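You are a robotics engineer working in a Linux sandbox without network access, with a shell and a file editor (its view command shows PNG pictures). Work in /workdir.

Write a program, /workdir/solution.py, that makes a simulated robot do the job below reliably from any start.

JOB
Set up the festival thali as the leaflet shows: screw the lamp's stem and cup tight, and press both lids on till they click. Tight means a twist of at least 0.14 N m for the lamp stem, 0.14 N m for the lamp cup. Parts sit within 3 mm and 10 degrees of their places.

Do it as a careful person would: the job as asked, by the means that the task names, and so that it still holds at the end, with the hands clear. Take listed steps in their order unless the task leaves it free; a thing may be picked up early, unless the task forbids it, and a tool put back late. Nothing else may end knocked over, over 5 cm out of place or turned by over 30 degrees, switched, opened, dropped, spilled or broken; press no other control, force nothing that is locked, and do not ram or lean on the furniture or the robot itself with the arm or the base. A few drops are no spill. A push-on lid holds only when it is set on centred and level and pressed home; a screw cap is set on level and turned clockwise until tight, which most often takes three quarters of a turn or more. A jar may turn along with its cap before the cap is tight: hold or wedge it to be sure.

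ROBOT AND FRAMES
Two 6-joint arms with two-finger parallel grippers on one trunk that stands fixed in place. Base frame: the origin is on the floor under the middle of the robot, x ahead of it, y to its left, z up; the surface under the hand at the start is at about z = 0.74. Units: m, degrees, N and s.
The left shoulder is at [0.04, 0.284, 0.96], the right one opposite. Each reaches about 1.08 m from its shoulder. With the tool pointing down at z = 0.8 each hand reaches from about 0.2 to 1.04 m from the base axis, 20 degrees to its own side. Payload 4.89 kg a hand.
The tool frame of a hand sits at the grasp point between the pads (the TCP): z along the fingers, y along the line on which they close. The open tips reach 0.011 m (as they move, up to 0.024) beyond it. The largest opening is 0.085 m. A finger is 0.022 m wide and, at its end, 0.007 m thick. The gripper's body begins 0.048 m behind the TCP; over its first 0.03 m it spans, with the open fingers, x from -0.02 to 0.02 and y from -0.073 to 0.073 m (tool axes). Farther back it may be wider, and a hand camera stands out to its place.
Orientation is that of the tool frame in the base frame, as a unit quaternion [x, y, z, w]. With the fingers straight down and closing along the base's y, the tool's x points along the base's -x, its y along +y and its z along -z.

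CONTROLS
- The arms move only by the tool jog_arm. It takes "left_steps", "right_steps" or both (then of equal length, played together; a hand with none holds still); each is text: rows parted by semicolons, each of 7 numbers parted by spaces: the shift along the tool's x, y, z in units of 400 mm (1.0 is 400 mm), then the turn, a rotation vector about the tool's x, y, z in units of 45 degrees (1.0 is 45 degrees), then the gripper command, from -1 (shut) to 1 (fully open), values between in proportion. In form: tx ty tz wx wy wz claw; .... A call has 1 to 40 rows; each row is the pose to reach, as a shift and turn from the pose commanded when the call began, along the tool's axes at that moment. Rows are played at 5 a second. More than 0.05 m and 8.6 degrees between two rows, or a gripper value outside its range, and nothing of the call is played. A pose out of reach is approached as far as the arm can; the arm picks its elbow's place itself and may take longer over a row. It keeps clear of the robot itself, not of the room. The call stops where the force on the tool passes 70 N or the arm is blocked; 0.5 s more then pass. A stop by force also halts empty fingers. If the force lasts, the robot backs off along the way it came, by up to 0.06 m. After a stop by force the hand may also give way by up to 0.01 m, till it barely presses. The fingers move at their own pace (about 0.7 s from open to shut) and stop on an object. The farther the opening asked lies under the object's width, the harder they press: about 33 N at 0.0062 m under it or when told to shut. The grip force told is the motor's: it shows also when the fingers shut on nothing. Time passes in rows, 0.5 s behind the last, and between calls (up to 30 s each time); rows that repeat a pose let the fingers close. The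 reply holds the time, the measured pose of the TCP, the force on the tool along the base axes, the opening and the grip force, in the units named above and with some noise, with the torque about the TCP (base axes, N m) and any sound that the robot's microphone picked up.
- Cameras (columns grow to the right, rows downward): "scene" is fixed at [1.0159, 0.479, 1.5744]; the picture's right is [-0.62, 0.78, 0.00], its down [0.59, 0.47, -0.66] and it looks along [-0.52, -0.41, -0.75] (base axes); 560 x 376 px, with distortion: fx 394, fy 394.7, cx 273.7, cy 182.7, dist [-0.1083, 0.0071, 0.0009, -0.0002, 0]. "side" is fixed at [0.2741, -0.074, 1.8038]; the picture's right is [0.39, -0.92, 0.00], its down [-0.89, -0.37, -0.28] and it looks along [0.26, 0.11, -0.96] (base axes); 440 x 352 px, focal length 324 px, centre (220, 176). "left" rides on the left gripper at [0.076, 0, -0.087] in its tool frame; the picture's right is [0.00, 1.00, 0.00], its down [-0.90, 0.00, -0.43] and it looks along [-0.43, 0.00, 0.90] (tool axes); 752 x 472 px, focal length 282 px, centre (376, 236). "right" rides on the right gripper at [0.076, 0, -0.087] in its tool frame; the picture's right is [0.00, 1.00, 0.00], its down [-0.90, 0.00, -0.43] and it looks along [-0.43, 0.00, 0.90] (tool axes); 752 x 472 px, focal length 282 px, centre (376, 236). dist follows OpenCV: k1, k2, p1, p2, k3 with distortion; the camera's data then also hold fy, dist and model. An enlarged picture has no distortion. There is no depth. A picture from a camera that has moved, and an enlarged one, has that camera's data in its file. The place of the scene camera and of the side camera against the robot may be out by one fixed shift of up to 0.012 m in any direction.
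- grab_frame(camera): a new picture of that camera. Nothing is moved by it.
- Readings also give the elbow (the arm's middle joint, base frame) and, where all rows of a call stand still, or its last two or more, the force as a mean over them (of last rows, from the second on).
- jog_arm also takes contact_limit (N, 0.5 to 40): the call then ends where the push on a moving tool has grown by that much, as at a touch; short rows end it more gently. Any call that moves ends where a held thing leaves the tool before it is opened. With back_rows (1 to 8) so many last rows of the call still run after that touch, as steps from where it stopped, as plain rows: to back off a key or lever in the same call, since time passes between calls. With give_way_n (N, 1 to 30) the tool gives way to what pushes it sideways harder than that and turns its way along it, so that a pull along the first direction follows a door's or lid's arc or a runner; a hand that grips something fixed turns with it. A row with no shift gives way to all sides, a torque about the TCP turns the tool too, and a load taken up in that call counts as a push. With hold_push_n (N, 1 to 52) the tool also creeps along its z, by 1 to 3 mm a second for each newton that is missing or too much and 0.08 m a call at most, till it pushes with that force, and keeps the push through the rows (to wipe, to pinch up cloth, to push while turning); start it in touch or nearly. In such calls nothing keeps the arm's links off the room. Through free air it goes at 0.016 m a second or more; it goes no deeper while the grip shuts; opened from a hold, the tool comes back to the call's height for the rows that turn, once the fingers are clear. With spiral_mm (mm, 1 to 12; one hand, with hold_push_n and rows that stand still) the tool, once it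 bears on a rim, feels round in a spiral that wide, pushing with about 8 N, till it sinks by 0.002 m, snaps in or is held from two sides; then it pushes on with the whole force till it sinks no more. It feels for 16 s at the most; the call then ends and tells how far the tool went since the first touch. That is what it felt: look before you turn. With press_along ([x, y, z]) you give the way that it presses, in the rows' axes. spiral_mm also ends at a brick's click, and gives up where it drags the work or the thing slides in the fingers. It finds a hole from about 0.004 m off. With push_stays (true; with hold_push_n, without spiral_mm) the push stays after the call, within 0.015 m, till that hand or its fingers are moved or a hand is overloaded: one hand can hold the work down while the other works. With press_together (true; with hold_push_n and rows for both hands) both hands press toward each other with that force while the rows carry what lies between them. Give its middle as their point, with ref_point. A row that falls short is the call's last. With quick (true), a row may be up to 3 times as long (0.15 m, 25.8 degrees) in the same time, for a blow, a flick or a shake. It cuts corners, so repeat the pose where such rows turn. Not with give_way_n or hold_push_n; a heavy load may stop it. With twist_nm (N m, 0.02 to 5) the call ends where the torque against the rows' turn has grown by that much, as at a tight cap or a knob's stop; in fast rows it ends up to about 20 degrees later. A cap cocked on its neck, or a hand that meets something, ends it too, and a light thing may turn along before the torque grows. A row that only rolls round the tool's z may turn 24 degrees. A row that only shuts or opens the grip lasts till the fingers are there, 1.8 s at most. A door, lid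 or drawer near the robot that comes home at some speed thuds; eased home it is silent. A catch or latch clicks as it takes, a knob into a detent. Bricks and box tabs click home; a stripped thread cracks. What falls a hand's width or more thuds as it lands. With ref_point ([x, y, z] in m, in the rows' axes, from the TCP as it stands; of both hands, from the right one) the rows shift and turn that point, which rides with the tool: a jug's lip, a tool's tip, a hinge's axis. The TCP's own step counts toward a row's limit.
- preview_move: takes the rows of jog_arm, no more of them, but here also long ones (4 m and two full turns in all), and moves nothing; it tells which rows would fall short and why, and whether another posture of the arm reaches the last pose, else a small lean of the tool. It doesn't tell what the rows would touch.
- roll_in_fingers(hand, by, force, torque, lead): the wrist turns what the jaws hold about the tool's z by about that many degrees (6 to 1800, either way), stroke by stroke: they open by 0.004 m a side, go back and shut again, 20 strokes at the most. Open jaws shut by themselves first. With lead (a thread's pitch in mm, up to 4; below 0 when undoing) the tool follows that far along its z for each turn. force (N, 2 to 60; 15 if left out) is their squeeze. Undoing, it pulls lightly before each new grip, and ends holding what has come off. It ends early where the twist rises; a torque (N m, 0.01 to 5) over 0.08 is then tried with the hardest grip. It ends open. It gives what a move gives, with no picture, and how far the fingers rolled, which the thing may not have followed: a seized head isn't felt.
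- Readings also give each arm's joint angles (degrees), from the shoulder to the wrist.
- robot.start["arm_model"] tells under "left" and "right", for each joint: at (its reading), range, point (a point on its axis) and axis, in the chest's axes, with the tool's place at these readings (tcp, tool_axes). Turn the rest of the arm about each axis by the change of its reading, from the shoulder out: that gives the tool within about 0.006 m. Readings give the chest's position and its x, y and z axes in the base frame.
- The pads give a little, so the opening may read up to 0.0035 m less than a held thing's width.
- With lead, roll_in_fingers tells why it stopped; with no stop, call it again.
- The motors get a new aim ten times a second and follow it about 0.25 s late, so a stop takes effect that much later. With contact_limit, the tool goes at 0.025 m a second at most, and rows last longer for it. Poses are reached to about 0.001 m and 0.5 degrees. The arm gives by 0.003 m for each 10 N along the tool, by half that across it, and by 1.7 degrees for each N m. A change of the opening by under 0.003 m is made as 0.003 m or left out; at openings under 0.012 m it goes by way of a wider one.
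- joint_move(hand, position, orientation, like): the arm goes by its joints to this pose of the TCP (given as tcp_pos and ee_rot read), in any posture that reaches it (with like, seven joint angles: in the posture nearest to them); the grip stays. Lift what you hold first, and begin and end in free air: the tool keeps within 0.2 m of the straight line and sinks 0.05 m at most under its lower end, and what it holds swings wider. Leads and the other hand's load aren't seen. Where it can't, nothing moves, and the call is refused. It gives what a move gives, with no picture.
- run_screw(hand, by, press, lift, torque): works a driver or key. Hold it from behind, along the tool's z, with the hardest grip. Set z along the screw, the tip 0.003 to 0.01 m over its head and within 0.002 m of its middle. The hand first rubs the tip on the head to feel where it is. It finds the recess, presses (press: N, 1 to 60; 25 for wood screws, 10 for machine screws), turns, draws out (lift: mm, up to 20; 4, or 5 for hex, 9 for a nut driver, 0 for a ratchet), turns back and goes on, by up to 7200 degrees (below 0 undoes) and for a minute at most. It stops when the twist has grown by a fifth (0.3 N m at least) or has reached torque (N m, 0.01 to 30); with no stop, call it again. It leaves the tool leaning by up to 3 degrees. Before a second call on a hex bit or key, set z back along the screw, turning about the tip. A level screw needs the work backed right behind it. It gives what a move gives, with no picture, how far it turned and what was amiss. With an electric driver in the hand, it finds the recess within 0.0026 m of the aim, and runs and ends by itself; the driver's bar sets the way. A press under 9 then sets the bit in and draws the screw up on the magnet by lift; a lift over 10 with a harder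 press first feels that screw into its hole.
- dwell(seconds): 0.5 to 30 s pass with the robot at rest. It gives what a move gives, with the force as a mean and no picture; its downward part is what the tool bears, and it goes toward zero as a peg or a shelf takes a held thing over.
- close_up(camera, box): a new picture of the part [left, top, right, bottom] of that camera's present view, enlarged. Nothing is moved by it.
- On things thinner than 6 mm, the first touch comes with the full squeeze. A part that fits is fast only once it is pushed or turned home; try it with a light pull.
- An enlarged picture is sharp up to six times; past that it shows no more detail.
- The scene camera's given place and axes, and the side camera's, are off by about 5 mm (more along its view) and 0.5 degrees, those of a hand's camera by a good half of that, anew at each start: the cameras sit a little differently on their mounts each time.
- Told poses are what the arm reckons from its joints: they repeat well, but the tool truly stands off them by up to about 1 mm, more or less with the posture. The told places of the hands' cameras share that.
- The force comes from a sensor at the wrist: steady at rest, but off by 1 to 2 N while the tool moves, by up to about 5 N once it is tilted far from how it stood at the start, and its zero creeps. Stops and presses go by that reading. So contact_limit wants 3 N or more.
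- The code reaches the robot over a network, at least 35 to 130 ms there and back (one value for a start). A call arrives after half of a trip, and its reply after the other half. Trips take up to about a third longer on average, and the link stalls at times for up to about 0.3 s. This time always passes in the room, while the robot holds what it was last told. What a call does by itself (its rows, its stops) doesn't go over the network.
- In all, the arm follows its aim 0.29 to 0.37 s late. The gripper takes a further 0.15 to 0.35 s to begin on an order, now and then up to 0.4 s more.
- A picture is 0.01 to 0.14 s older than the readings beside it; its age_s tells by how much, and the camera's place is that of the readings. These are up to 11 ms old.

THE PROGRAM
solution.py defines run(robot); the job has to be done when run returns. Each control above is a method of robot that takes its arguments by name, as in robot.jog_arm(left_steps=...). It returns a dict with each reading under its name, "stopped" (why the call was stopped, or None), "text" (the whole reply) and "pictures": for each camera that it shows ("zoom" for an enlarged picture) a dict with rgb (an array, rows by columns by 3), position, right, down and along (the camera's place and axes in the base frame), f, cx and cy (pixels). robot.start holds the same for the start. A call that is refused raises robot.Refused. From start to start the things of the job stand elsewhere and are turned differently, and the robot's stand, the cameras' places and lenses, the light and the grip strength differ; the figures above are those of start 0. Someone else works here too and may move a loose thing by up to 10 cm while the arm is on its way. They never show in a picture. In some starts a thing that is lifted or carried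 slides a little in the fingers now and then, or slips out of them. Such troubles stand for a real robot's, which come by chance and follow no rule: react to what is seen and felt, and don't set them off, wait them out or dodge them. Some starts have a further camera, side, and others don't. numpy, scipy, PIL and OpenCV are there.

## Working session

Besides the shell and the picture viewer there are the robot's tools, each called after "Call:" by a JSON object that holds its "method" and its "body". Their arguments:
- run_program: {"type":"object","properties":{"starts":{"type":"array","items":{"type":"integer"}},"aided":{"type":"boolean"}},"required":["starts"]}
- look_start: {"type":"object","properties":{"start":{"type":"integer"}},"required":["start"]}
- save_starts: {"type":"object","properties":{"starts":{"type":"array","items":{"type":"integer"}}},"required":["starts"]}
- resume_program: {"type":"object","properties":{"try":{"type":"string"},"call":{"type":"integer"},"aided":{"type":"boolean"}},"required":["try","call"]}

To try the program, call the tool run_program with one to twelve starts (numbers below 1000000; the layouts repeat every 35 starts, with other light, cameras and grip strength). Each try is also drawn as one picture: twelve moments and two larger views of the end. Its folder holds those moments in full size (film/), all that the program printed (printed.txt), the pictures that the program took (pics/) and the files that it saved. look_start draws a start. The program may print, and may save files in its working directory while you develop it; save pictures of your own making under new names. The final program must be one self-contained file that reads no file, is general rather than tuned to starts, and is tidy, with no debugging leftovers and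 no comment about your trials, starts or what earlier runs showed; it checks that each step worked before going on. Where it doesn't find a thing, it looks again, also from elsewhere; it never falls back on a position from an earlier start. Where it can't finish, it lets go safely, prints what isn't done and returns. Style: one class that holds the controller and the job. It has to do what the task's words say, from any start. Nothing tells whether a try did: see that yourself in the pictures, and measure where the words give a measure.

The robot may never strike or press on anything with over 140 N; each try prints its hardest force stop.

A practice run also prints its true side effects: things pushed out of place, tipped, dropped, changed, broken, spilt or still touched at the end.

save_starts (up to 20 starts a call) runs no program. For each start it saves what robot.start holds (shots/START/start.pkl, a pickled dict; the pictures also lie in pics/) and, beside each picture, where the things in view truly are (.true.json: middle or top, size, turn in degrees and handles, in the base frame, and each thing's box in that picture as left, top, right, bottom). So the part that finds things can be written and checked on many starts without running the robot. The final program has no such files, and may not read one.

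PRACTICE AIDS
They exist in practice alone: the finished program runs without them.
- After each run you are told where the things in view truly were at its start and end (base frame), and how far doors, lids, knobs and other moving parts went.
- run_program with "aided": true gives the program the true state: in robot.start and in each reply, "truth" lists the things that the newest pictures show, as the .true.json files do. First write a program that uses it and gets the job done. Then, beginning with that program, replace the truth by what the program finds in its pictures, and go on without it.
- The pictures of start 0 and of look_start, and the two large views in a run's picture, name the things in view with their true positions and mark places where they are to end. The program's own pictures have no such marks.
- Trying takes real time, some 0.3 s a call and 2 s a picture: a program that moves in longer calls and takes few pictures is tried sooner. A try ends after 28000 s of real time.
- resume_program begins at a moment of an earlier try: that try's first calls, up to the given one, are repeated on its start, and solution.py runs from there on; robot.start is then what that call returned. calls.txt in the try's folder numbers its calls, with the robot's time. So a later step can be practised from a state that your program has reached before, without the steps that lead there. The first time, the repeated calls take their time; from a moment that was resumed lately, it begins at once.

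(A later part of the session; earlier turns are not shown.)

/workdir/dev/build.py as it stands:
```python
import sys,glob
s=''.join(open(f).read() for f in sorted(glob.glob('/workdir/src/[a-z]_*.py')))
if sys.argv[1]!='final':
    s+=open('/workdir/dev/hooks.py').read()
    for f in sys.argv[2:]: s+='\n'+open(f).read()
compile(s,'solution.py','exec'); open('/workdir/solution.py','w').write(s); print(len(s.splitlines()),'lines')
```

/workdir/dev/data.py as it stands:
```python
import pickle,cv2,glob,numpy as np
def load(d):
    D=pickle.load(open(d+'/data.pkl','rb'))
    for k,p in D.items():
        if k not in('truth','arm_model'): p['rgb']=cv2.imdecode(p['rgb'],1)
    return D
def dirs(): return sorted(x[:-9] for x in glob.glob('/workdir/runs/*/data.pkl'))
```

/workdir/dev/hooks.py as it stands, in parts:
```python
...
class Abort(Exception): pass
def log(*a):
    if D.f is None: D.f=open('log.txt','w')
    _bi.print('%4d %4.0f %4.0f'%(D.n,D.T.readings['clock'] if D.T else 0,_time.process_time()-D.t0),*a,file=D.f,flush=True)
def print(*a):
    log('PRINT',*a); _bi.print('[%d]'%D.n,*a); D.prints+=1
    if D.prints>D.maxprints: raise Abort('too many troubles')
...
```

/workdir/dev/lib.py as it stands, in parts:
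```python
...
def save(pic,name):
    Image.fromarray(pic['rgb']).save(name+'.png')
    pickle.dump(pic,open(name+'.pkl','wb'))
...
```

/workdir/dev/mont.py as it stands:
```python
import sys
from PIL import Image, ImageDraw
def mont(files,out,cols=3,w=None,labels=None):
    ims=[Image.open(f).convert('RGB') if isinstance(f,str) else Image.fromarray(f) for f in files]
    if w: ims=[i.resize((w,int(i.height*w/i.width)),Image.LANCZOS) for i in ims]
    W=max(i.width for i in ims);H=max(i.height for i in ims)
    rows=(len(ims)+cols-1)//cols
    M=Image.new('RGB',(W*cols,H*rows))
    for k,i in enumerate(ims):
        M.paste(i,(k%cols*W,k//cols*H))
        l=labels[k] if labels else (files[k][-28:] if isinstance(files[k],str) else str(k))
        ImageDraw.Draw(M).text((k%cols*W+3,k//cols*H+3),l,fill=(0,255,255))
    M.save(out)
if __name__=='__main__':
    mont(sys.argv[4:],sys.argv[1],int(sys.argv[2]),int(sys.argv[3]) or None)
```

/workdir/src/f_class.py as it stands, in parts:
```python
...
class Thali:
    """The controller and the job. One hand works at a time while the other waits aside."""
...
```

View /workdir/runs/029_start139/film.png

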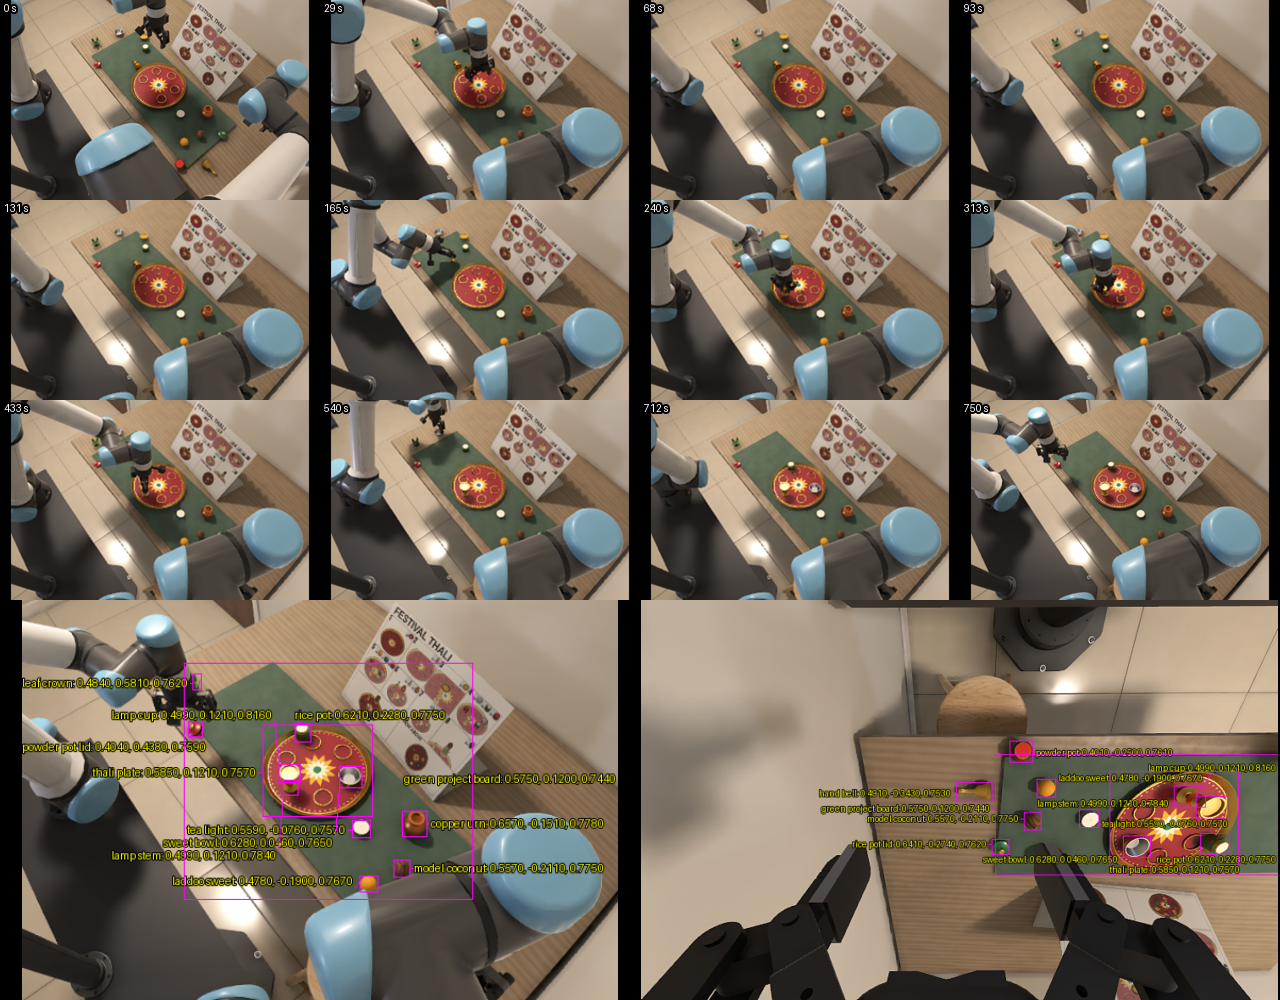

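```bash
cd /workdir; sed -n '255,345p' runs/029_start139/calls.txt | cut -c1-220; ls runs/029_start139/pics | tail -50 | tr '\n' ' '
```

```text
255 510.0 s jog_arm
256 511.7 s jog_arm
257 513.0 s jog_arm
258 515.0 s jog_arm
259 515.1 s close_up
260 519.0 s jog_arm
261 519.1 s close_up
262 523.5 s jog_arm
263 523.6 s grab_frame
264 523.9 s close_up
265 525.9 s close_up
266 528.0 s close_up
267 528.1 s close_up
268 528.2 s close_up
269 528.4 s close_up
270 528.5 s close_up
271 531.4 s jog_arm
272 531.4 s close_up
273 535.4 s jog_arm
274 535.5 s close_up
275 539.6 s jog_arm
276 540.7 s jog_arm
277 541.8 s jog_arm
278 542.9 s jog_arm
279 543.0 s close_up
280 545.1 s jog_arm
281 546.2 s jog_arm
282 547.3 s jog_arm
283 548.4 s jog_arm
284 550.2 s jog_arm
285 550.3 s close_up
286 554.5 s jog_arm
287 558.3 s jog_arm
288 562.1 s jog_arm
289 566.0 s jog_arm
290 569.9 s jog_arm
291 573.8 s jog_arm
292 577.6 s jog_arm
293 580.5 s jog_arm
294 580.6 s close_up
295 580.8 s grab_frame
296 582.3 s jog_arm
297 583.4 s jog_arm
298 587.7 s jog_arm
299 589.4 s jog_arm
300 591.1 s jog_arm
301 592.5 s jog_arm
302 594.9 s jog_arm
303 595.0 s close_up
304 598.9 s jog_arm
305 599.0 s close_up
306 604.0 s jog_arm
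307 604.1 s grab_frame
308 604.4 s close_up
309 606.9 s close_up
310 609.0 s close_up
311 609.1 s close_up
312 609.3 s close_up
313 609.4 s close_up
314 612.5 s jog_arm
315 612.6 s close_up
316 616.5 s jog_arm
317 616.6 s close_up
318 620.1 s jog_arm
319 621.2 s jog_arm
320 622.3 s jog_arm
321 623.4 s jog_arm
322 623.5 s close_up
323 626.0 s jog_arm
324 627.1 s jog_arm
325 628.2 s jog_arm
326 629.3 s jog_arm
327 631.2 s jog_arm
328 631.2 s close_up
329 635.1 s jog_arm
330 639.2 s jog_arm
331 642.8 s jog_arm
332 646.3 s jog_arm
333 647.4 s jog_arm
334 648.9 s jog_arm
335 650.6 s jog_arm
336 651.9 s jog_arm
337 655.3 s jog_arm
338 655.4 s grab_frame
339 655.8 s close_up
340 658.0 s close_up
341 659.6 s close_up
342 659.8 s close_up
343 659.9 s close_up
344 660.0 s close_up
345 662.3 s jog_arm
412_zoom.json 412_zoom.png 413_zoom.json 413_zoom.png 414_zoom.json 414_zoom.png 415_zoom.json 415_zoom.png 416_zoom.json 416_zoom.png 417_zoom.json 417_zoom.png 420_right.json 420_right.png 421_zoom.json 421_zoom.png 422_zoom.json 422_zoom.png 423_zoom.json 423_zoom.png 424_zoom.json 424_zoom.png 425_zoom.json 425_zoom.png 426_zoom.json 426_zoom.png 427_zoom.json 427_zoom.png 428_zoom.json 428_zoom.png 429_zoom.json 429_zoom.png 430_zoom.json 430_zoom.png 433_left.json 433_left.png 434_zoom.json 434_zoom.png 435_zoom.json 435_zoom.png 436_zoom.json 436_zoom.png 437_zoom.json 437_zoom.png 438_zoom.json 438_zoom.png 440_zoom.json 440_zoom.png 443_zoom.json 443_zoom.png 
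```

```bash
cd /workdir && sed -n 80,120p dev/hooks.py; cat > /tmp/x1.py <<'EOF'
_adv=Thali.advance
def _advance(s):
    if 'rice pot' in s.seated: raise Abort('enough')
    return _adv(s)
Thali.advance=_advance
EOF
python3 dev/build.py dev /tmp/x1.py
```

```text
    try: main(D.T)
    except Abort as e: log('ABORT',e); _bi.print('ABORT',e)
    except Exception: log(_tb.format_exc()); raise
    log('END')
def main(T): T.run()
2019 lines
```

Call:
{"method": "run_program", "body": {"starts": [139,122], "aided": true}}

```text
start 139: the program ran to its end; ended at 792 s after 437 calls; force stops 0; side effects: none; picture: runs/030_start139/film.png
truly, at the start (base frame, m): tea light middle [0.559, -0.076, 0.757], turned -96.0 degrees; powder pot middle [0.401, -0.25, 0.761], turned -104.0 degrees; rice pot middle [0.68, 0.356, 0.765], turned 171.0 degrees; copper urn middle [0.657, -0.151, 0.778], turned 43.0 degrees; leaf crown middle [0.484, 0.581, 0.762], turned 34.0 degrees; model coconut middle [0.557, -0.211, 0.775], turned -87.0 degrees; hand bell middle [0.491, -0.343, 0.753], turned -47.0 degrees; sweet bowl middle [0.637, 0.571, 0.751], turned 179.0 degrees; laddoo sweet middle [0.478, -0.19, 0.767], turned -52.0 degrees; lamp stem middle [0.571, 0.299, 0.764], turned 1.0 degrees; lamp cup middle [0.731, 0.44, 0.758], turned 51.0 degrees; powder pot lid middle [0.405, 0.438, 0.759], turned -148.0 degrees; rice pot lid middle [0.641, -0.274, 0.762], turned 168.0 degrees; thali plate middle [0.585, 0.12, 0.757], turned -90.0 degrees; green project board middle [0.575, 0.12, 0.744], turned -90.0 degrees; thali leaflet middle [0.879, 0.068, 0.873], turned -97.0 degrees
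truly, at the end (base frame, m): tea light middle [0.559, -0.076, 0.757], turned -96.0 degrees; powder pot middle [0.401, -0.25, 0.761], turned -104.0 degrees; rice pot middle [0.541, 0.047, 0.77], turned -167.0 degrees; copper urn middle [0.657, -0.151, 0.778], turned 43.0 degrees; leaf crown middle [0.484, 0.581, 0.762], turned 34.0 degrees; model coconut middle [0.557, -0.211, 0.775], turned -87.0 degrees; hand bell middle [0.491, -0.343, 0.753], turned -47.0 degrees; sweet bowl middle [0.627, 0.048, 0.765], turned 177.0 degrees; laddoo sweet middle [0.478, -0.19, 0.767], turned -52.0 degrees; lamp stem middle [0.498, 0.121, 0.784], turned -145.0 degrees; lamp cup middle [0.498, 0.121, 0.816], turned 148.0 degrees; powder pot lid middle [0.404, 0.438, 0.759], turned -148.0 degrees; rice pot lid middle [0.641, -0.274, 0.762], turned 168.0 degrees; thali plate middle [0.584, 0.122, 0.757], turned -89.0 degrees; green project board middle [0.575, 0.12, 0.744], turned -90.0 degrees; thali leaflet middle [0.879, 0.068, 0.873], turned -97.0 degrees
[313] bowl: it slipped out of the fingers
[389] rice pot: it slipped out of the fingers
ABORT enough

start 122: the program ran to its end; ended at 696 s after 366 calls; force stops 0; side effects: none; picture: runs/030_start122/film.png
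truly, at the start (base frame, m): tea light middle [0.524, -0.294, 0.757], turned -76.0 degrees; powder pot middle [0.572, -0.388, 0.756], turned -65.0 degrees; rice pot middle [0.849, 0.363, 0.761], turned -89.0 degrees; copper urn middle [0.659, -0.141, 0.778], turned 120.0 degrees; leaf crown middle [0.782, 0.271, 0.771], turned -17.0 degrees; model coconut middle [0.706, -0.313, 0.775], turned -13.0 degrees; hand bell middle [0.79, -0.32, 0.787], turned 45.0 degrees; sweet bowl middle [0.66, 0.312, 0.76], turned -108.0 degrees; laddoo sweet middle [0.627, -0.285, 0.767], turned 163.0 degrees; lamp stem middle [0.582, 0.315, 0.764], turned -139.0 degrees; lamp cup middle [0.609, 0.529, 0.75], turned 10.0 degrees; powder pot lid middle [0.52, 0.483, 0.758], turned 52.0 degrees; rice pot lid middle [0.784, -0.149, 0.762], turned -42.0 degrees; thali plate middle [0.685, 0.07, 0.757], turned -90.0 degrees; green project board middle [0.675, 0.07, 0.744], turned -90.0 degrees; thali leaflet middle [0.994, 0.127, 0.873], turned -91.0 degrees
truly, at the end (base frame, m): tea light middle [0.524, -0.294, 0.757], turned -76.0 degrees; powder pot middle [0.572, -0.388, 0.756], turned -65.0 degrees; rice pot middle [0.641, -0.005, 0.77], turned -77.0 degrees; copper urn middle [0.659, -0.141, 0.778], turned 120.0 degrees; leaf crown middle [0.782, 0.271, 0.771], turned -17.0 degrees; model coconut middle [0.706, -0.313, 0.775], turned -13.0 degrees; hand bell middle [0.79, -0.32, 0.787], turned 45.0 degrees; sweet bowl middle [0.726, -0.004, 0.765], turned -124.0 degrees; laddoo sweet middle [0.627, -0.285, 0.767], turned 163.0 degrees; lamp stem middle [0.597, 0.07, 0.784], turned -4.0 degrees; lamp cup middle [0.597, 0.07, 0.816], turned -6.0 degrees; powder pot lid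 middle [0.52, 0.483, 0.758], turned 52.0 degrees; rice pot lid middle [0.784, -0.149, 0.762], turned -42.0 degrees; thali plate middle [0.683, 0.07, 0.757], turned -90.0 degrees; green project board middle [0.675, 0.07, 0.744], turned -90.0 degrees; thali leaflet middle [0.994, 0.127, 0.873], turned -91.0 degrees
[305] rice pot: there is no clear way
ABORT enough
```

```bash
cd /workdir && awk '/install .* rice pot/{p=1} p' runs/030_start139/log.txt | grep -v -E "rec |fol " | cut -c1-230 | head -60; echo ======; awk '/install .* rice pot/{p=1} p' runs/030_start122/log.txt | grep -v -E "rec " | cut -c1-230 | head -50
```

```text
 363  670   69 install left rice pot
 363  670   69 survey left left
 372  675   73 inspect left rice pot
 376  687   74   grip lean 0 slope 0.00 w 39.6 open 58 twist 6 phi 0 rest None
 382  694   74     jog {'contact_limit': 5} [679.6 355.1 781.2] F [0.0, -0.4, 0.7] w 0.0573 0.1 |  | 
 386  701   74   closed 0.0392 35.9 for 39.6
 387  701   74   held [ 0.2  0.3 33.3] lean 0.4 bias -0.6
 387  701   74 seat left
 388  701   75     jog {'contact_limit': 5.018823458153218} [661.5 315.7 797.9] F [0.6, 1.3, 2.8] w 0.0323 28.5 |  | 
 389  707   75 PRINT rice pot: it slipped out of the fingers
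 389  707   75 let_go_safely left
 391  710   75 audit left
 395  717   76     plate [583.3 122.1 753.7] yaw 0.19 tilt 0.00 s0.50
 395  717   76 install left rice pot
 395  717   76 survey left left
 403  721   79 inspect left rice pot
 407  733   79   grip lean 0 slope 0.00 w 39.6 open 58 twist 48 phi 0 rest None
 413  742   79     jog {'contact_limit': 5} [662.9 315.8 781.3] F [0.4, -0.2, 0.7] w 0.0573 0.1 |  | 
 417  749   79   closed 0.0396 36.2 for 39.6
 418  749   80   held [ 0.9 -0.2 32.9] lean 0.4 bias -0.8
 418  749   80 seat left
 419  749   80     jog {'contact_limit': 5.018421677427731} [644.1 275.5 807.5] F [0.0, -0.2, -0.6] w 0.0396 35.5 |  | 
 420  753   80     jog {'contact_limit': 5.018421677427731} [614.6 207.9 806.4] F [0.0, -0.2, -0.2] w 0.0396 35.9 |  | 
 421  757   80     jog {'contact_limit': 5.018421677427731} [583.6 141.4 801.2] F [-0.3, -0.1, -0.5] w 0.0396 36.1 |  | 
 422  761   80     jog {'contact_limit': 5.018421677427731} [553.7  74.2 801.7] F [-0.1, 0.0, -0.2] w 0.0396 35.9 |  | 
 423  765   80     jog {'contact_limit': 5.018421677427731} [541.4  47.5 805.7] F [-0.3, -0.3, -0.5] w 0.0396 35.8 |  | 
 424  767   80   held [ 1.  -0.1 32.9] lean 0.4 bias -0.8
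 425  767   81     plate [583.6 121.7 753.1] yaw 0.23 tilt 0.00 s0.49
 429  771   81     jog {'contact_limit': 4} [541.6  46.6 790.1] F [-0.4, -0.5, -0.7] w 0.0396 35.8 | stopped in row 14 (left hand): the force on the tool changed by as much as was asked; the  | stopped in row 14 (left hand): the f
 430  775   81     jog {'hold_push_n': 8, 'spiral_mm': 3} [540.6  46.1 786.4] F [-0.9, -0.6, 0.5] w 0.0396 35.8 | stopped in row 3 (left hand): it sank and bears again, or is held from two sides; the comm | stopped in row 3 (left 
 430  781   81   lowered [-1.1 -0.4  0.5] True
 433  786   81 confirm left rice pot
 437  792   81     plate [583.2 121.2 753.9] yaw 0.29 tilt 0.00 s0.56
 437  792   82   SEATED rice pot [-0.5 -0.4  0.5] tilt 0.0
 437  792   82 ABORT enough
 437  792   82 END
======
 299  568   62 install left rice pot
 299  568   62 survey left left
 301  572   62 inspect left rice pot
 305  580   63   grip lean 17 slope 0.08 w 39.6 open 45 twist -10 phi 0 rest None
 305  580   63 PRINT rice pot: there is no clear way
 305  580   63 let_go_safely left
 305  580   63 install left rice pot
 305  580   63 survey left left
 307  584   64 inspect left rice pot
 311  592   64   grip None
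 311  592   65   grip lean 7 slope 0.00 w 39.6 open 58 twist 4 phi 10 rest 0
 316  600   65     fol rice pot v90 e0.78 p0.83 ev1.21 sure 3 [849.6 362.7 760.7] tilt 17 err [-0.4 -0.3 -0.3] true tilt 18
 317  600   65     jog {'contact_limit': 5} [851.5 362.7 772.2] F [0.9, -0.5, 1.0] w 0.0573 0.0 |  | 
 321  608   65   closed 0.0402 44.8 for 39.6
 322  608   65     fol rice pot v91 e0.74 p0.79 ev1.04 sure 3 [849.8 362.3 760.4] tilt 17 err [-0.2  0.3 -0.6] true tilt 18
 322  608   65   held [ 2.6 -0.1 28.1] lean 9.5 bias 0.3
 322  608   65 set_aside left
 323  608   66     jog {'contact_limit': 6.743084210231036} [816.2 379.8 795. ] F [0.7, -0.3, -0.5] w 0.0402 44.8 |  | 
 324  612   66     jog {'contact_limit': 6.743084210231036} [793.1 389.5 792.7] F [0.8, 0.4, -0.6] w 0.0402 45.0 |  | 
 325  614   66     fol rice pot v92 e0.75 p1.05 ev1.14 sure 6 [794.4 389.6 780.9] tilt 1 err [-0.6 -0.4 -1.1] true tilt 1
 325  614   66   held [ 3.2  0.1 27.9] lean 10.0 bias 0.3
 326  616   66 put_down_here left
 327  616   66     jog {'contact_limit': 4} [792.9 389.5 784.6] F [0.2, 0.8, -0.6] w 0.0402 45.1 |  | 
 328  617   66     jog {'contact_limit': 4} [792.8 389.4 776. ] F [-0.1, 0.9, 2.6] w 0.0402 45.3 |  | 
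 331  625   66 inspect left rice pot
 335  631   67   grip lean 0 slope 0.00 w 39.6 open 58 twist 68 phi 0 rest None
 340  641   67     fol rice pot v95 e0.73 p1.55 ev1.38 sure 3 [794.6 389.9 765.2] tilt 0 err [-0.4 -0.1  0.2] true tilt 0
 341  641   67     jog {'contact_limit': 5} [794.9 389.  780.5] F [0.6, -0.1, 0.7] w 0.0573 0.0 |  | 
 345  649   67   closed 0.0398 45.2 for 39.6
 346  649   67     fol rice pot v96 e0.70 p1.31 ev1.19 sure 3 [794.5 389.8 764.7] tilt 0 err [-0.5 -0.2 -0.3] true tilt 0
 346  649   67   held [ 0.9  0.1 32.5] lean 0.2 bias 0.3
 346  649   67 seat left
 347  649   68     jog {'contact_limit': 5.003687347695523} [794.6 345.6 834.6] F [0.5, 0.2, 0.1] w 0.0398 45.2 |  | 
 348  653   68     jog {'contact_limit': 5.003687347695523} [795.2 272.1 846.2] F [0.4, -0.2, -0.1] w 0.0398 44.9 |  | 
 349  657   68     jog {'contact_limit': 5.003687347695523} [768.9 207.7 846.6] F [0.7, 0.0, 0.3] w 0.0398 44.3 |  | 
 350  661   68     jog {'contact_limit': 5.003687347695523} [731.6 144.1 805.7] F [0.9, 0.3, -0.2] w 0.0398 44.3 |  | 
 351  666   68     jog {'contact_limit': 5.003687347695523} [694.2  81.8 800.9] F [1.0, -0.2, -0.2] w 0.0398 44.6 |  | 
 352  669   68     jog {'contact_limit': 5.003687347695523} [656.4  19.2 801.5] F [0.9, 0.4, -0.2] w 0.0398 44.8 |  | 
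 353  673   68     jog {'contact_limit': 5.003687347695523} [640.7  -5.3 805.8] F [0.9, 0.4, -0.1] w 0.0398 45.1 |  | 
 354  676   68     fol rice pot v97 e0.67 p0.07 ev0.60 sure 3 [639.7  -4.6 789.7] tilt 0 err [-0.3  0.4 -0.3] true tilt 0
 354  676   68   held [ 1.  -0.1 32.3] lean 0.2 bias 0.3
 355  676   68     plate [682.9  70.  753.9] yaw -0.18 tilt 0.00 s0.82
 359  680   68     jog {'contact_limit': 4} [641.   -5.1 786. ] F [0.7, -0.4, 0.6] w 0.0398 44.5 | stopped in row 19 (left hand): the force on the tool changed by as much as was asked; the  | stopped in row 19 (left hand): the for
 359  684   68   lowered [ 0.5 -0.1 -0.3] True
 362  689   68 confirm left rice pot
 366  696   69     plate [682.9  69.6 754.1] yaw -0.17 tilt 0.00 s0.89
 366  696   69     fol rice pot v100 e0.59 p0.78 ev0.73 sure 3 [640.2  -5.  770.3] tilt 0 err [-0.8 -0.   0.3] true tilt 0
 366  696   69   SEATED rice pot [0.2 0.6 0.1] tilt 0.0
 366  696   69 ABORT enough
 366  696   69 END
```

```bash
cd /workdir && grep -h -E "contact_limit': [0-9]+\.[0-9]" runs/02[058]_*/log.txt | grep -v "|  |" | cut -c1-230 | head -30; echo; grep -c -E "contact_limit': [0-9]+\.[0-9]" runs/028_*/log.txt; grep -h PRINT runs/02[058]_*/log.txt | sed 's/.*PRINT//' | cut -c1-110 | sed 's/^ [a-z ]*: //' | sort | uniq -c | sort -rn
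```

```text
 344  607  110     jog {'contact_limit': 5.01609822363317} [603.  300.6 798. ] F [-0.9, 0.0, 2.0] w 0.0326 24.0 | stopped in row 2 (left hand): the force on the tool changed by as much as was asked; the c | stopped in row 2 (left 
 682 1365  128     jog {'contact_limit': 5.000224221766442} [ 655.6 -116.6  810.3] F [-1.1, -1.1, -0.9] w 0.0252 0.3 | stopped in row 6 (left hand): the held thing left the tool; the commanded pose is now the  | stopped in row 6 (
 219  411   95     jog {'contact_limit': 5.160429674572614} [589.2 404.5 794.7] F [-0.1, 0.6, 0.0] w 0.0324 0.1 | stopped in row 6 (left hand): the held thing left the tool; the commanded pose is now the  | stopped in row 6 (left 
 690 1234  192     jog {'contact_limit': 13.180875019331669} [ 468.7 -261.3  799.9] F [-1.5, -0.4, 2.0] w 0.0249 0.0 | stopped in row 5 (right hand): the held thing left the tool; the commanded pose is now the | stopped in row 5 (
  84  151   53     jog {'contact_limit': 14.596728358743995} [555.8 348.1 801.6] F [0.2, 0.2, 1.5] w 0.0124 0.4 | stopped in row 5 (left hand): the held thing left the tool; the commanded pose is now the  | stopped in row 5 (left 
 299  586   67     jog {'contact_limit': 6.946251980604226} [ 677.8 -104.4  804.4] F [0.8, 1.1, 1.2] w 0.0403 0.1 | stopped in row 4 (left hand): the held thing left the tool; the commanded pose is now the  | stopped in row 4 (lef
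 291  550   69     jog {'contact_limit': 5.047984002133617} [616.3 -77.2 807.6] F [-0.4, 0.5, 0.7] w 0.0403 0.0 | stopped in row 5 (left hand): the held thing left the tool; the commanded pose is now the  | stopped in row 5 (left 
 198  398   94     jog {'contact_limit': 5.0110531850179605} [709.  212.1 811.7] F [-0.1, 0.3, -0.5] w 0.0324 0.0 | stopped in row 6 (left hand): the held thing left the tool; the commanded pose is now the  | stopped in row 6 (lef
 418  830   95     jog {'contact_limit': 5.005263226587132} [ 646.5 -266.   803. ] F [-0.6, -0.4, 2.6] w 0.0339 0.8 | stopped in row 3 (right hand): the held thing left the tool; the commanded pose is now the | stopped in row 3 (r
 444  875   99     jog {'contact_limit': 5.004494213229373} [ 668.  -242.8  803.6] F [0.7, 0.0, 1.8] w 0.0335 0.2 | stopped in row 5 (right hand): the held thing left the tool; the commanded pose is now the | stopped in row 5 (rig
 274  534   81     jog {'contact_limit': 5.013702729286513} [492.8 496.3 797.2] F [0.2, 0.1, 0.7] w 0.0404 0.1 | stopped in row 6 (left hand): the held thing left the tool; the commanded pose is now the  | stopped in row 6 (left h
 436  859  109     jog {'contact_limit': 5.005286829960593} [579.3 -50.8 815.4] F [0.0, 1.3, 0.7] w 0.0 33.6 | stopped in row 5 (right hand): the held thing left the tool; the commanded pose is now the | stopped in row 5 (right ha
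 519  998  125     jog {'contact_limit': 5.007046074476318} [590.8 266.5 838.9] F [0.2, 0.1, -0.6] w 0.0 32.7 | stopped in row 2 (left hand): the held thing left the tool; the commanded pose is now the  | stopped in row 2 (left ha
 728 1382  149     jog {'contact_limit': 5.025197138860826} [747.3 -79.8 813.7] F [0.6, 0.9, 0.4] w 0.0267 0.0 | stopped in row 5 (right hand): the held thing left the tool; the commanded pose is now the | stopped in row 5 (right 
 751 1424  152     jog {'contact_limit': 5.008641782647518} [746.2 -26.8 832.1] F [0.9, 0.1, -0.5] w 0.0265 0.5 | stopped in row 2 (right hand): the held thing left the tool; the commanded pose is now the | stopped in row 2 (right

runs/028_start35/log.txt:92
runs/028_start53/log.txt:84
runs/028_start55/log.txt:87
runs/028_start57/log.txt:85
runs/028_start58/log.txt:80
runs/028_start59/log.txt:85
runs/028_start60/log.txt:93
runs/028_start61/log.txt:92
runs/028_start64/log.txt:90
runs/028_start65/log.txt:86
runs/028_start68/log.txt:91
runs/028_start91/log.txt:86
     33  The thali is set up.
     15 it slipped out of the fingers
      9 the arm fell short
      5 there is no clear way
      3 it has slid in the fingers
      3 it has moved
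      2 there is no room for the hand
      1 the jaws do not feel it
      1 it is not where it was
      1 it does not go in
      1  Giving up: 8 attempts failed
```

```bash
cd /workdir && cat > solution.py <<'EOF'
from PIL import Image
def run(robot):
    s=robot.start
    print({k:s[k] for k in s if k.startswith('left_') or k in('clock','stopped')})
    print(s['text'].split('chest axes')[-1][:600])
    for cam in ('left','scene'):
        o=robot.grab_frame(camera=cam)
        Image.fromarray(o['pictures'][cam]['rgb']).save('my_%s.png'%cam)
        for t in o.get('truth') or []:
            if t['name']=='rice pot': print({k:t[k] for k in t if k not in('box',)})
EOF
```

```text
(no output)
```

Call:
{"method": "resume_program", "body": {"try": "029_start139", "call": 331, "aided": true}}

```text
start 139: the program ran to its end; ended at 643 s after 2 calls; force stops 0; side effects: thali rice is still touched; picture: runs/031_start139/film.png
truly, at the start (base frame, m): tea light middle [0.559, -0.076, 0.757], turned -96.0 degrees; powder pot middle [0.401, -0.25, 0.761], turned -104.0 degrees; rice pot middle [0.68, 0.356, 0.765], turned 171.0 degrees; copper urn middle [0.657, -0.151, 0.778], turned 43.0 degrees; leaf crown middle [0.484, 0.581, 0.762], turned 34.0 degrees; model coconut middle [0.557, -0.211, 0.775], turned -87.0 degrees; hand bell middle [0.491, -0.343, 0.753], turned -47.0 degrees; sweet bowl middle [0.637, 0.571, 0.751], turned 179.0 degrees; laddoo sweet middle [0.478, -0.19, 0.767], turned -52.0 degrees; lamp stem middle [0.571, 0.299, 0.764], turned 1.0 degrees; lamp cup middle [0.731, 0.44, 0.758], turned 51.0 degrees; powder pot lid middle [0.405, 0.438, 0.759], turned -148.0 degrees; rice pot lid middle [0.641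, -0.274, 0.762], turned 168.0 degrees; thali plate middle [0.585, 0.12, 0.757], turned -90.0 degrees; green project board middle [0.575, 0.12, 0.744], turned -90.0 degrees; thali leaflet middle [0.879, 0.068, 0.873], turned -97.0 degrees
truly, at the end (base frame, m): tea light middle [0.559, -0.076, 0.757], turned -96.0 degrees; powder pot middle [0.401, -0.25, 0.761], turned -104.0 degrees; rice pot middle [0.606, 0.189, 0.776], turned 154.0 degrees; copper urn middle [0.657, -0.151, 0.778], turned 43.0 degrees; leaf crown middle [0.484, 0.581, 0.762], turned 34.0 degrees; model coconut middle [0.557, -0.211, 0.775], turned -87.0 degrees; hand bell middle [0.491, -0.343, 0.753], turned -47.0 degrees; sweet bowl middle [0.628, 0.045, 0.765], turned 163.0 degrees; laddoo sweet middle [0.478, -0.19, 0.767], turned -52.0 degrees; lamp stem middle [0.498, 0.12, 0.784], turned -156.0 degrees; lamp cup middle [0.498, 0.12, 0.816], turned 50.0 degrees; powder pot lid middle [0.404, 0.438, 0.759], turned -148.0 degrees; rice pot lid middle [0.641, -0.274, 0.762], turned 168.0 degrees; thali plate middle [0.584, 0.12, 0.757], turned -90.0 degrees; green project board middle [0.575, 0.12, 0.744], turned -90.0 degrees; thali leaflet middle [0.879, 0.068, 0.873], turned -97.0 degrees
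{'stopped': "stopped in row 5 (left hand): the force on the tool changed by as much as was asked; the commanded pose now lies on the row's line, as far along as the tool got", 'clock': 642.8, 'left_tcp_pos': [0.6055, 0.1889, 0.8037], 'left_ee_rot': [0.13, 0.991, 0.002, -0.001], 'left_wrist_force': [0.5, -0.5, 2.9], 'left_ft_torque': [0.05, 0.02, 0.01], 'left_gripper_width': 0.0392, 'left_finger_force': 36.0, 'left_joint angles': [10.0, 29.3, 0.0, 107.3, 136.6, 90.2, -5.0], 'left_elbow': [0.264, 0.3771, 1.3299]}
: [[1.0, 0.0, 0.0001], [0.0, 1.0, 0.0001], [-0.0001, -0.0001, 1.0]]
stopped in row 5 (left hand): the force on the tool changed by as much as was asked; the commanded pose now lies on the row's line, as far along as the tool got
{'name': 'rice pot', 'centre': [0.606, 0.189, 0.776], 'size': [0.04, 0.04, 0.032], 'yaw': 154.0, 'tilt': 0, 'foot_top_z': [0.76, 0.792]}
{'name': 'rice pot', 'centre': [0.606, 0.189, 0.776], 'size': [0.04, 0.04, 0.032], 'yaw': 154.0, 'tilt': 0, 'foot_top_z': [0.76, 0.792]}
```

```bash
cd /workdir && ls runs/031_start139; python3 -c "
from PIL import Image
import glob
a=Image.open('runs/031_start139/my_left.png'); 
fs=sorted(glob.glob('runs/029_start139/pics/*_zoom.png'))
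import json
for f in fs:
    j=json.load(open(f[:-4]+'.json'))
    if abs(j['position'][2]-0.868)<0.01: print(f,j['position'])
a.save('/tmp/m.png')
"
```

```text
calls.txt
film
film.png
my_left.png
my_scene.png
pics
printed.txt
solution.py
runs/029_start139/pics/231_zoom.png [0.6569, 0.4692, 0.8645]
runs/029_start139/pics/329_zoom.png [0.5598, 0.5721, 0.8594]
runs/029_start139/pics/374_zoom.png [0.6027, 0.3559, 0.8677]
```

View /workdir/runs/031_start139/my_left.png

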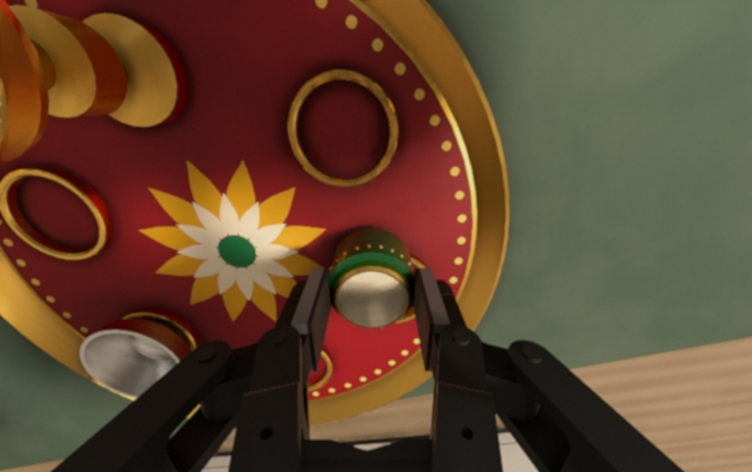

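```bash
cd /workdir; cat > /tmp/sl.py <<'EOF'
import glob,re,numpy as np
for f in sorted(glob.glob('/workdir/runs/0[23][0-9]_*/log.txt')):
    last=None;name=None
    for l in open(f):
        m=re.search(r'install \w+ (.*)',l)
        if m: name=m.group(1)
        if ' closed ' in l: last=None
        m=re.search(r'held \[(.*?)\] lean ([\d.]+)',l)
        if m:
            p=np.array(m.group(1).split(),float);t=float(m.group(2))
            if last is not None and (np.linalg.norm(p-last[0])>2.5 or abs(t-last[1])>4): print(f.split('/')[3],l.split()[0],name,(p-last[0]).round(1),'lean',last[1],t)
            last=(p,t)
EOF
python3 /tmp/sl.py; cat dev/vw.py | head -40; cat dev/ed.py
```

```text
020_start45 573 bell [-38.3   7.1  -4.4] lean 0.0 31.1
020_start45 582 bell [-1.7 -0.6  1.8] lean 31.1 36.6
020_start48 343 powder pot [0.  0.  5.1] lean 0.0 0.0
020_start62 573 tea light [0.1 0.  2.8] lean 1.8 1.8
020_start62 611 crown [-2.   6.9 -2.2] lean 0.9 8.7
020_start73 612 tea light [ 1.5  0.5 -2.6] lean 39.8 41.0
025_start39 690 crown [-2.1 -7.6 -2.5] lean 0.3 9.1
025_start40 132 stem [-1.8  0.   1.9] lean 49.5 46.4
025_start40 603 urn [0.7 2.3 2.2] lean 0.3 5.0
025_start41 604 tea light [-1.8  0.1  2.4] lean 40.0 39.0
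025_start42 465 powder lid [ 0.1 -0.1  4.5] lean 0.2 0.2
025_start46 649 crown [-2.4 -4.   5.7] lean 0.2 6.8
027_start41 713 tea light [-0.9 -0.4  2.5] lean 139.0 140.7
028_start60 89 stem [ 0.7 -0.4  0.3] lean 70.2 65.4
028_start65 284 bowl [ 1.7 -0.6 -2. ] lean 0.4 3.4
028_start65 426 rice lid [-1.1 -0.6  2.7] lean 0.0 0.0
from vis import *
def views(d):
    out=[]
    with open(glob.glob('/workdir/runs/%s*/views.pkl'%d)[0],'rb') as f:
        while True:
            try: out.append(pickle.load(f))
            except EOFError: return out
def mk(d):
    v=SimpleNamespace(**d); v.rgb=np.float32(cv2.imdecode(d['rgb'],1)[...,::-1]); v.inside=np.pad(np.ones_like(v.rgb[6:,6:,0]),3); return v
if __name__=='__main__':
    V=views(sys.argv[1]); ks=[int(k) for k in sys.argv[4:]]
    mont([np.uint8(mk(V[k-1]).rgb) for k in ks],'/tmp/m.png',int(sys.argv[2]),int(sys.argv[3]),['v%d'%k for k in ks])

def sub(path, old, new, count=1):
    s=open(path).read(); assert s.count(old)>=1, (path, old[:70]); open(path,'w').write(s.replace(old,new,count))
def between(path, start, end, new):
    s=open(path).read(); a=s.index(start); b=s.index(end,a+1); open(path,'w').write(s[:a]+new+s[b:])
A,B,C,V,P,F=['/workdir/src/'+n+'.py' for n in 'a_head b_parts c_geom d_vision e_plan f_class'.split()]
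H='/workdir/dev/hooks.py'
```

```bash
cd /workdir && sed -n 1,450p src/d_vision.py | grep -n -E "^def " ; sed -n '/^def follow/,/^def right_way_round/p' src/d_vision.py
```

```text
8:def project(view, points):
13:def ray_to_level(view, pixel, height):
19:def slid_to_height(view, shape, pose, rise):
25:def gap(shape, pose, ground):
31:def oddness(shape, pose, ground):
42:def sample(image, pixels):
49:def with_edges(view, grain):
61:def focus(view, point, radius, grain):
82:def paint_odds(rgb, board_colour):
103:def paint_maps(view):
109:def edge_strength(view, tensor, across):
118:def in_sight(view, points, blockers=()):
128:def model_edges(view, shape, pose, blockers=()):
135:def pixels_and_normals(view, pose, points, tangents):
141:def match_edges(view, pixels, across, spread):
155:def edge_equations(view, pose, edges, spread):
170:def refine(views, shape, pose, spreads, free=ANY_WAY, blockers=(), ground=None):
197:def edge_support(views, shape, pose, blockers=(), spread=0.0005):
208:def paint_support(views, shape, pose, blockers=()):
220:def judge(views, shape, pose, blockers=()):
228:def evidence_maps(view):
237:def sweep(view, shape, guesses, reach):
268:def any_attitude(view, shape, middle):
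279:def distinct(poses, count):
288:def recognise(views, shape, spot, ground, reach=0.012, blockers=()):
315:def follow(views, shape, guesses, reach, blockers=()):
333:def shows_speck(view, point):
342:def right_way_round(views, shape, pose, expected):
353:def fit_plate(views, guess, turns, reach, free=UNTILTED, blockers=()):
367:def stud_toward_gap(view, plate):
374:def reddest_disc(view, height):
385:def stand_outs(view, covers):
404:def paint_share(view, shape, spot):
410:def fit_outline(views, shape, guess, reach, turns):
431:def solve_mount(views, plates):
def follow(views, shape, guesses, reach, blockers=()):
    """The likeliest sighting of a part that should be near the first guess, or else near another."""
    middle = apply(guesses[0], shape.middle)
    coarse = [focus(view, middle, 0.046 + reach, 0.0005) for view in views]
    swept = sweep(coarse[0], shape, [(pose, [0]) for pose in guesses], reach)
    sightings = []
    for pose, free in [(guesses[0], UNTURNED), (guesses[0], ANY_WAY)] + [(pose, ANY_WAY) for pose in swept[:3]]:
        sighting = judge(coarse, shape, refine(coarse, shape, pose, (0.0015, 0.001, 0.0007), free, blockers),
                         blockers)
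        sighting.evidence += 0.03 * (free == UNTURNED) - 0.01 * angle_between(sighting.pose[:3, 2], guesses[0][:3, 2])
        sighting.free = free
        sightings.append(sighting)
    best = max(sightings, key=lambda sighting: sighting.evidence)
    fine = [focus(view, apply(best.pose, shape.middle), 0.046, 0.0003) for view in views]
    best.pose = refine(fine, shape, best.pose, (0.0005, 0.0003), best.free, blockers)
    return best


def shows_speck(view, point):
    """Whether a small mark stands out from a plain face at this point."""
    near = focus(view, point, 0.016, 0.0002)
    log = np.log(near.rgb + 6)
    contrast = abs(cv2.GaussianBlur(log, (0, 0), 2) - cv2.GaussianBlur(log, (0, 0), 6)).max(axis=2)
    out = np.hypot(*(np.indices(contrast.shape) - near.centre[0])) * near.grain
    return contrast[out < 0.004].max() > 0.03 + 2 * np.percentile(contrast[(out > 0.006) & (out < 0.009)], 90)


def right_way_round(views, shape, pose, expected):
```

```bash
cd /workdir && sed -n '8,40p;197,314p;385,409p' src/d_vision.py; cat dev/vis.py
```

```text
def project(view, points):
    local = apply(inverse(view.camera), points)
    return view.centre + view.f * local[..., :2] / np.maximum(local[..., 2:], 1e-3)


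def ray_to_level(view, pixel, height):
    """Where the ray through a pixel meets the level plane at this height."""
    ray = view.camera[:3, :3] @ np.append((np.asarray(pixel) - view.centre) / view.f, 1)
    return view.camera[:3, 3] + ray * (height - view.camera[2, 3]) / min(ray[2], -1e-3)


def slid_to_height(view, shape, pose, rise):
    """The pose, moved along the line of sight till it has risen by so much."""
    sight = apply(pose, shape.middle) - view.camera[:3, 3]
    return shifted(pose, sight * rise / sight[2])


def gap(shape, pose, ground):
    """How high the shape floats; ground is a function that gives the height under points."""
    points = apply(pose, shape.cloud)
    return float(np.min(points[:, 2] - ground(points)))


def oddness(shape, pose, ground):
    """How unlikely it is that the shape rests like this: afloat, toppling or upside down."""
    points = apply(pose, shape.cloud)
    gaps = points[:, 2] - ground(points)
    support = cv2.convexHull(np.float32(points[gaps < gaps.min() + 0.002, :2]))
    overhang = -cv2.pointPolygonTest(support, tuple(apply(pose, shape.middle)[:2]), True)
    propped = np.ptp(points[:, 2] - gaps) > 0.002
    askew = not propped and (1 < tilt_of(pose) < 45 or overhang > 0.006)
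    return min(1, (gaps.min() / 0.012) ** 2) + 0.3 * askew + 0.3 * (tilt_of(pose) > 120)

def edge_support(views, shape, pose, blockers=(), spread=0.0005):
    """The share of the shape's edges that the pictures bear out, and how many edge points show."""
    borne, count = 0.0, 0.0
    for view in views:
        edges = model_edges(view, shape, pose, blockers)
        if len(edges[0]):
            borne += edge_equations(view, pose, edges, spread)[3].sum()
            count += edges[2].sum()
    return borne / max(count, 12), count / len(views)


def paint_support(views, shape, pose, blockers=()):
    """The mean odds of the shape's paints in the pictures, and the area that shows."""
    total, area = 0.0, 0.0
    for view in views:
        points, paints, areas = skin_seen(shape, apply(inverse(pose), view.camera[:3, 3]))
        seen = in_sight(view, apply(pose, points), blockers)
        column, row = np.round(project(view, apply(pose, points[seen]))).astype(int).T
        total += paint_maps(view)[paints[seen], row, column] @ areas[seen]
        area += areas[seen].sum()
    return total / max(area, 1e-4), area / len(views)


def judge(views, shape, pose, blockers=()):
    """A sighting: the pose, the evidence for it, and whether that is enough to believe it."""
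    edges, count = edge_support(views, shape, pose, blockers)
    paint, area = paint_support(views, shape, pose, blockers)
    return SimpleNamespace(pose=pose, edges=edges, paint=paint, sure=edges + 0.12 * paint > 0.58,
                           evidence=(edges - 0.45) * np.sqrt(count / 20) + paint * area / 0.003)


def evidence_maps(view):
    """One map for each of twelve edge directions, widened so that a near miss counts."""
    if view.maps is None:
        maps = [edge_strength(view, view.tensor, way)[1] for way in heading(np.arange(12) * 15.0)]
        widened = [cv2.GaussianBlur(cv2.dilate(np.float32(m), np.ones((3, 3))), (0, 0), 1.0) for m in maps]
        view.maps = np.array(widened) * view.inside
    return view.maps


def sweep(view, shape, guesses, reach):
    """Slides the shape over the picture. A guess is a pose and the rolls about the line of sight to
    try with it. Gives the best pose for each, the best of all first."""
    maps = evidence_maps(view)
    if shape.skin is not None:
        maps = np.concatenate([maps, paint_maps(view) * view.inside])
    reach = round(reach / view.grain / 2) * 2
    maps = np.pad(maps, ((0, 0), (reach, reach), (reach, reach)))
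    size, last = maps.shape[1], len(view.rgb) - 1
    shifts = np.array(list(product(range(-reach, reach + 1, 2), repeat=2)))
    eye, axes, results = view.camera[:3, 3], view.camera[:3, :3], []
    for pose, rolls in guesses:
        points, tangents, weights = edges_seen(shape, apply(inverse(pose), eye))
        pixels, across = pixels_and_normals(view, pose, points, tangents)
        directions = np.degrees(np.arctan2(across[:, 1], across[:, 0]))
        weights, paints = weights / max(weights.sum(), 1), np.zeros(0, int)
        if shape.skin is not None:
            points, paints, areas = (row[::2] for row in skin_seen(shape, apply(inverse(pose), eye)))
            pixels = np.vstack([pixels, project(view, apply(pose, points))])
            weights = np.concatenate([weights, 0.2 * areas / areas.sum()])
        for roll in rolls:
            spots = (pixels - view.centre) @ turn(UP, roll)[:2, :2].T + view.centre
            column, row = np.clip(np.round(spots), 0, last).astype(int).T + reach
            layer = np.concatenate([np.round((directions + roll) / 15).astype(int) % 12, paints + 12])
            cells = ((layer * size + row) * size + column)[:, None] + shifts @ (1, size)
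            scores = np.float32(weights) @ maps.take(cells)
            moved = axes[:, :2] @ shifts[scores.argmax()] * view.grain
            results.append((scores.max(), shifted(turned(pose, turn(axes[:, 2], roll), eye), moved)))
    return [pose for _, pose in sorted(results, key=lambda result: -result[0])]


def any_attitude(view, shape, middle):
    """Guesses for a part whose middle is on the line of sight, turned any way."""
    axes = view.camera[:3, :3]
    guesses, half_turn = [], 22 if shape.height > 0.055 else 15
    for lean, spin in product(np.linspace(0, 180, half_turn + 1), range(0, 72, 12) if shape.leaves else [0]):
        attitude = axes @ turn((1, 0, 0), lean) @ turn(UP, spin)
        count = max(1, round(2 * half_turn * np.sin(np.radians(lean))))
        guesses.append((pose_of(middle - attitude @ shape.middle, attitude), np.arange(count) * 360 / count))
    return guesses


def distinct(poses, count):
    """The first poses whose axes differ clearly from each other."""
    chosen = []
    for pose in poses:
        if len(chosen) < count and all(angle_between(pose[:3, 2], other[:3, 2]) > 17 for other in chosen):
            chosen.append(pose)
    return chosen


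def recognise(views, shape, spot, ground, reach=0.012, blockers=()):
    """The likeliest sighting of a part that rests near the spot. The search is in the first view."""

    def rested(pose):
        for _ in range(2):
            pose = slid_to_height(views[0], shape, pose, -gap(shape, pose, ground))
        return pose

    def fitted(pose, free):
        pose = refine(coarse, shape, rested(pose), (0.0018, 0.001, 0.0007), free, blockers, ground)
        sighting = judge(coarse, shape, pose, blockers)
        sighting.evidence += 0.15 * (free == UNTILTED) - oddness(shape, pose, ground)
        sighting.free = free
        return sighting

    spot = apply(rested(pose_of(spot - shape.middle)), shape.middle)
    coarse = [focus(view, spot, 0.052 + reach, 0.0006) for view in views]
    standing = [(pose_of(spot - shape.middle, turn(UP, spin)), [0]) for spin in range(0, 72, 8)]
    sightings = [fitted(sweep(coarse[0], shape, standing, reach)[0], UNTILTED)]
    sightings += [fitted(pose, ANY_WAY) for pose in
                  distinct(sweep(coarse[0], shape, any_attitude(coarse[0], shape, spot), reach), 7)]
    best = max(sightings, key=lambda sighting: sighting.evidence)
    fine = [focus(view, apply(best.pose, shape.middle), 0.046, 0.0003) for view in views]
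    best.pose = refine(fine, shape, best.pose, (0.0006, 0.0004), best.free, blockers, ground)
    return best


def stand_outs(view, covers):
    """Pixels at which something small stands out from board and table: first by its colour, then by
    its brightness. Covers are clouds of points whose outlines are left out."""
    odds, pixels = paint_maps(view), []
    colourful = (odds[:-2].max(axis=0) - odds[-2:].max(axis=0)) / 2
    grey = cv2.GaussianBlur(np.log(view.rgb.mean(axis=2) + 6), (0, 0), 1.5)
    bright = (cv2.morphologyEx(grey, cv2.MORPH_TOPHAT, np.ones((45, 45), np.uint8)) - 0.25) / 0.25
    for measure in (colourful, bright):
        foreign = np.float32(np.clip(measure, 0, 1))
        for cloud in covers:
            cv2.fillConvexPoly(foreign, cv2.convexHull(np.int32(np.clip(project(view, cloud), -9999, 9999))), 0)
        blobs = cv2.GaussianBlur(foreign, (0, 0), 6) - cv2.GaussianBlur(foreign, (0, 0), 16)
        rows, columns = np.nonzero((blobs == cv2.dilate(blobs, np.ones((15, 15), np.uint8))) & (blobs > 0.12))
        for pixel in np.column_stack([columns, rows])[np.argsort(-blobs[rows, columns])]:
            if all(length(pixel - other) > 7 for other in pixels):
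                pixels.append(pixel)
    return pixels


def paint_share(view, shape, spot):
    """How much of the picture round a spot has the shape's paints."""
    near = focus(view, spot, 0.022, 0.001)
    return float(np.mean(paint_maps(near)[np.unique(shape.skin[:, 7]).astype(int)].max(axis=0) > 0.45))


import sys,glob
sys.path.insert(0,'/workdir/dev')
for _f in sorted(glob.glob('/workdir/src/[a-f]_*.py')): exec(compile(open(_f).read(),_f,'exec'))
from data import *
from mont import mont
TN={'stem':'lamp stem','cup':'lamp cup','bowl':'sweet bowl','rice pot':'rice pot','powder pot':'powder pot','laddoo':'laddoo sweet','rice lid':'rice pot lid','powder lid':'powder pot lid','bell':'hand bell','urn':'copper urn','tea light':'tea light','crown':'leaf crown','coconut':'model coconut'}
_a=np.radians(25.45)
MOUNT=pose_of([.0768,0,-.0861],np.array([[0,1,0],[-np.cos(_a),0,-np.sin(_a)],[-np.sin(_a),0,np.cos(_a)]]).T)
def mkview(p,corr=np.eye(4),opening=.085,ref=None):
    R=Rotation.from_matrix(np.stack([p['right'],p['down'],p['along']],1)).as_matrix()
    cam=pose_of(p['position'],R)
    return SimpleNamespace(rgb=p['rgb'].astype(np.float32),f=p['f'],centre=np.array([p['cx']-.5,p['cy']-.5]),camera=cam@corr,tool=cam@inverse(MOUNT),opening=opening,board_colour=ref,inside=np.pad(np.ones((466,746),np.float32),3))
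def overlay(view,shape,pose,blockers=(),zoom=1,spread=.0004):
    im=np.clip(view.rgb,0,255).astype(np.uint8); im=cv2.resize(im,None,fx=zoom,fy=zoom,interpolation=cv2.INTER_CUBIC)
    e=model_edges(view,shape,pose,blockers)
    if len(e[0])==0: return im
    px,ac=pixels_and_normals(view,pose,e[0],e[1]); off,tr=match_edges(view,px,ac,spread/view.grain)
    for u,t in zip(px,tr): cv2.circle(im,tuple(np.round(((u+.5)*zoom-.5)*16).astype(int)),14,(0,255,255) if t>.4 else (255,0,255),-1,cv2.LINE_AA,4)
    return im
```

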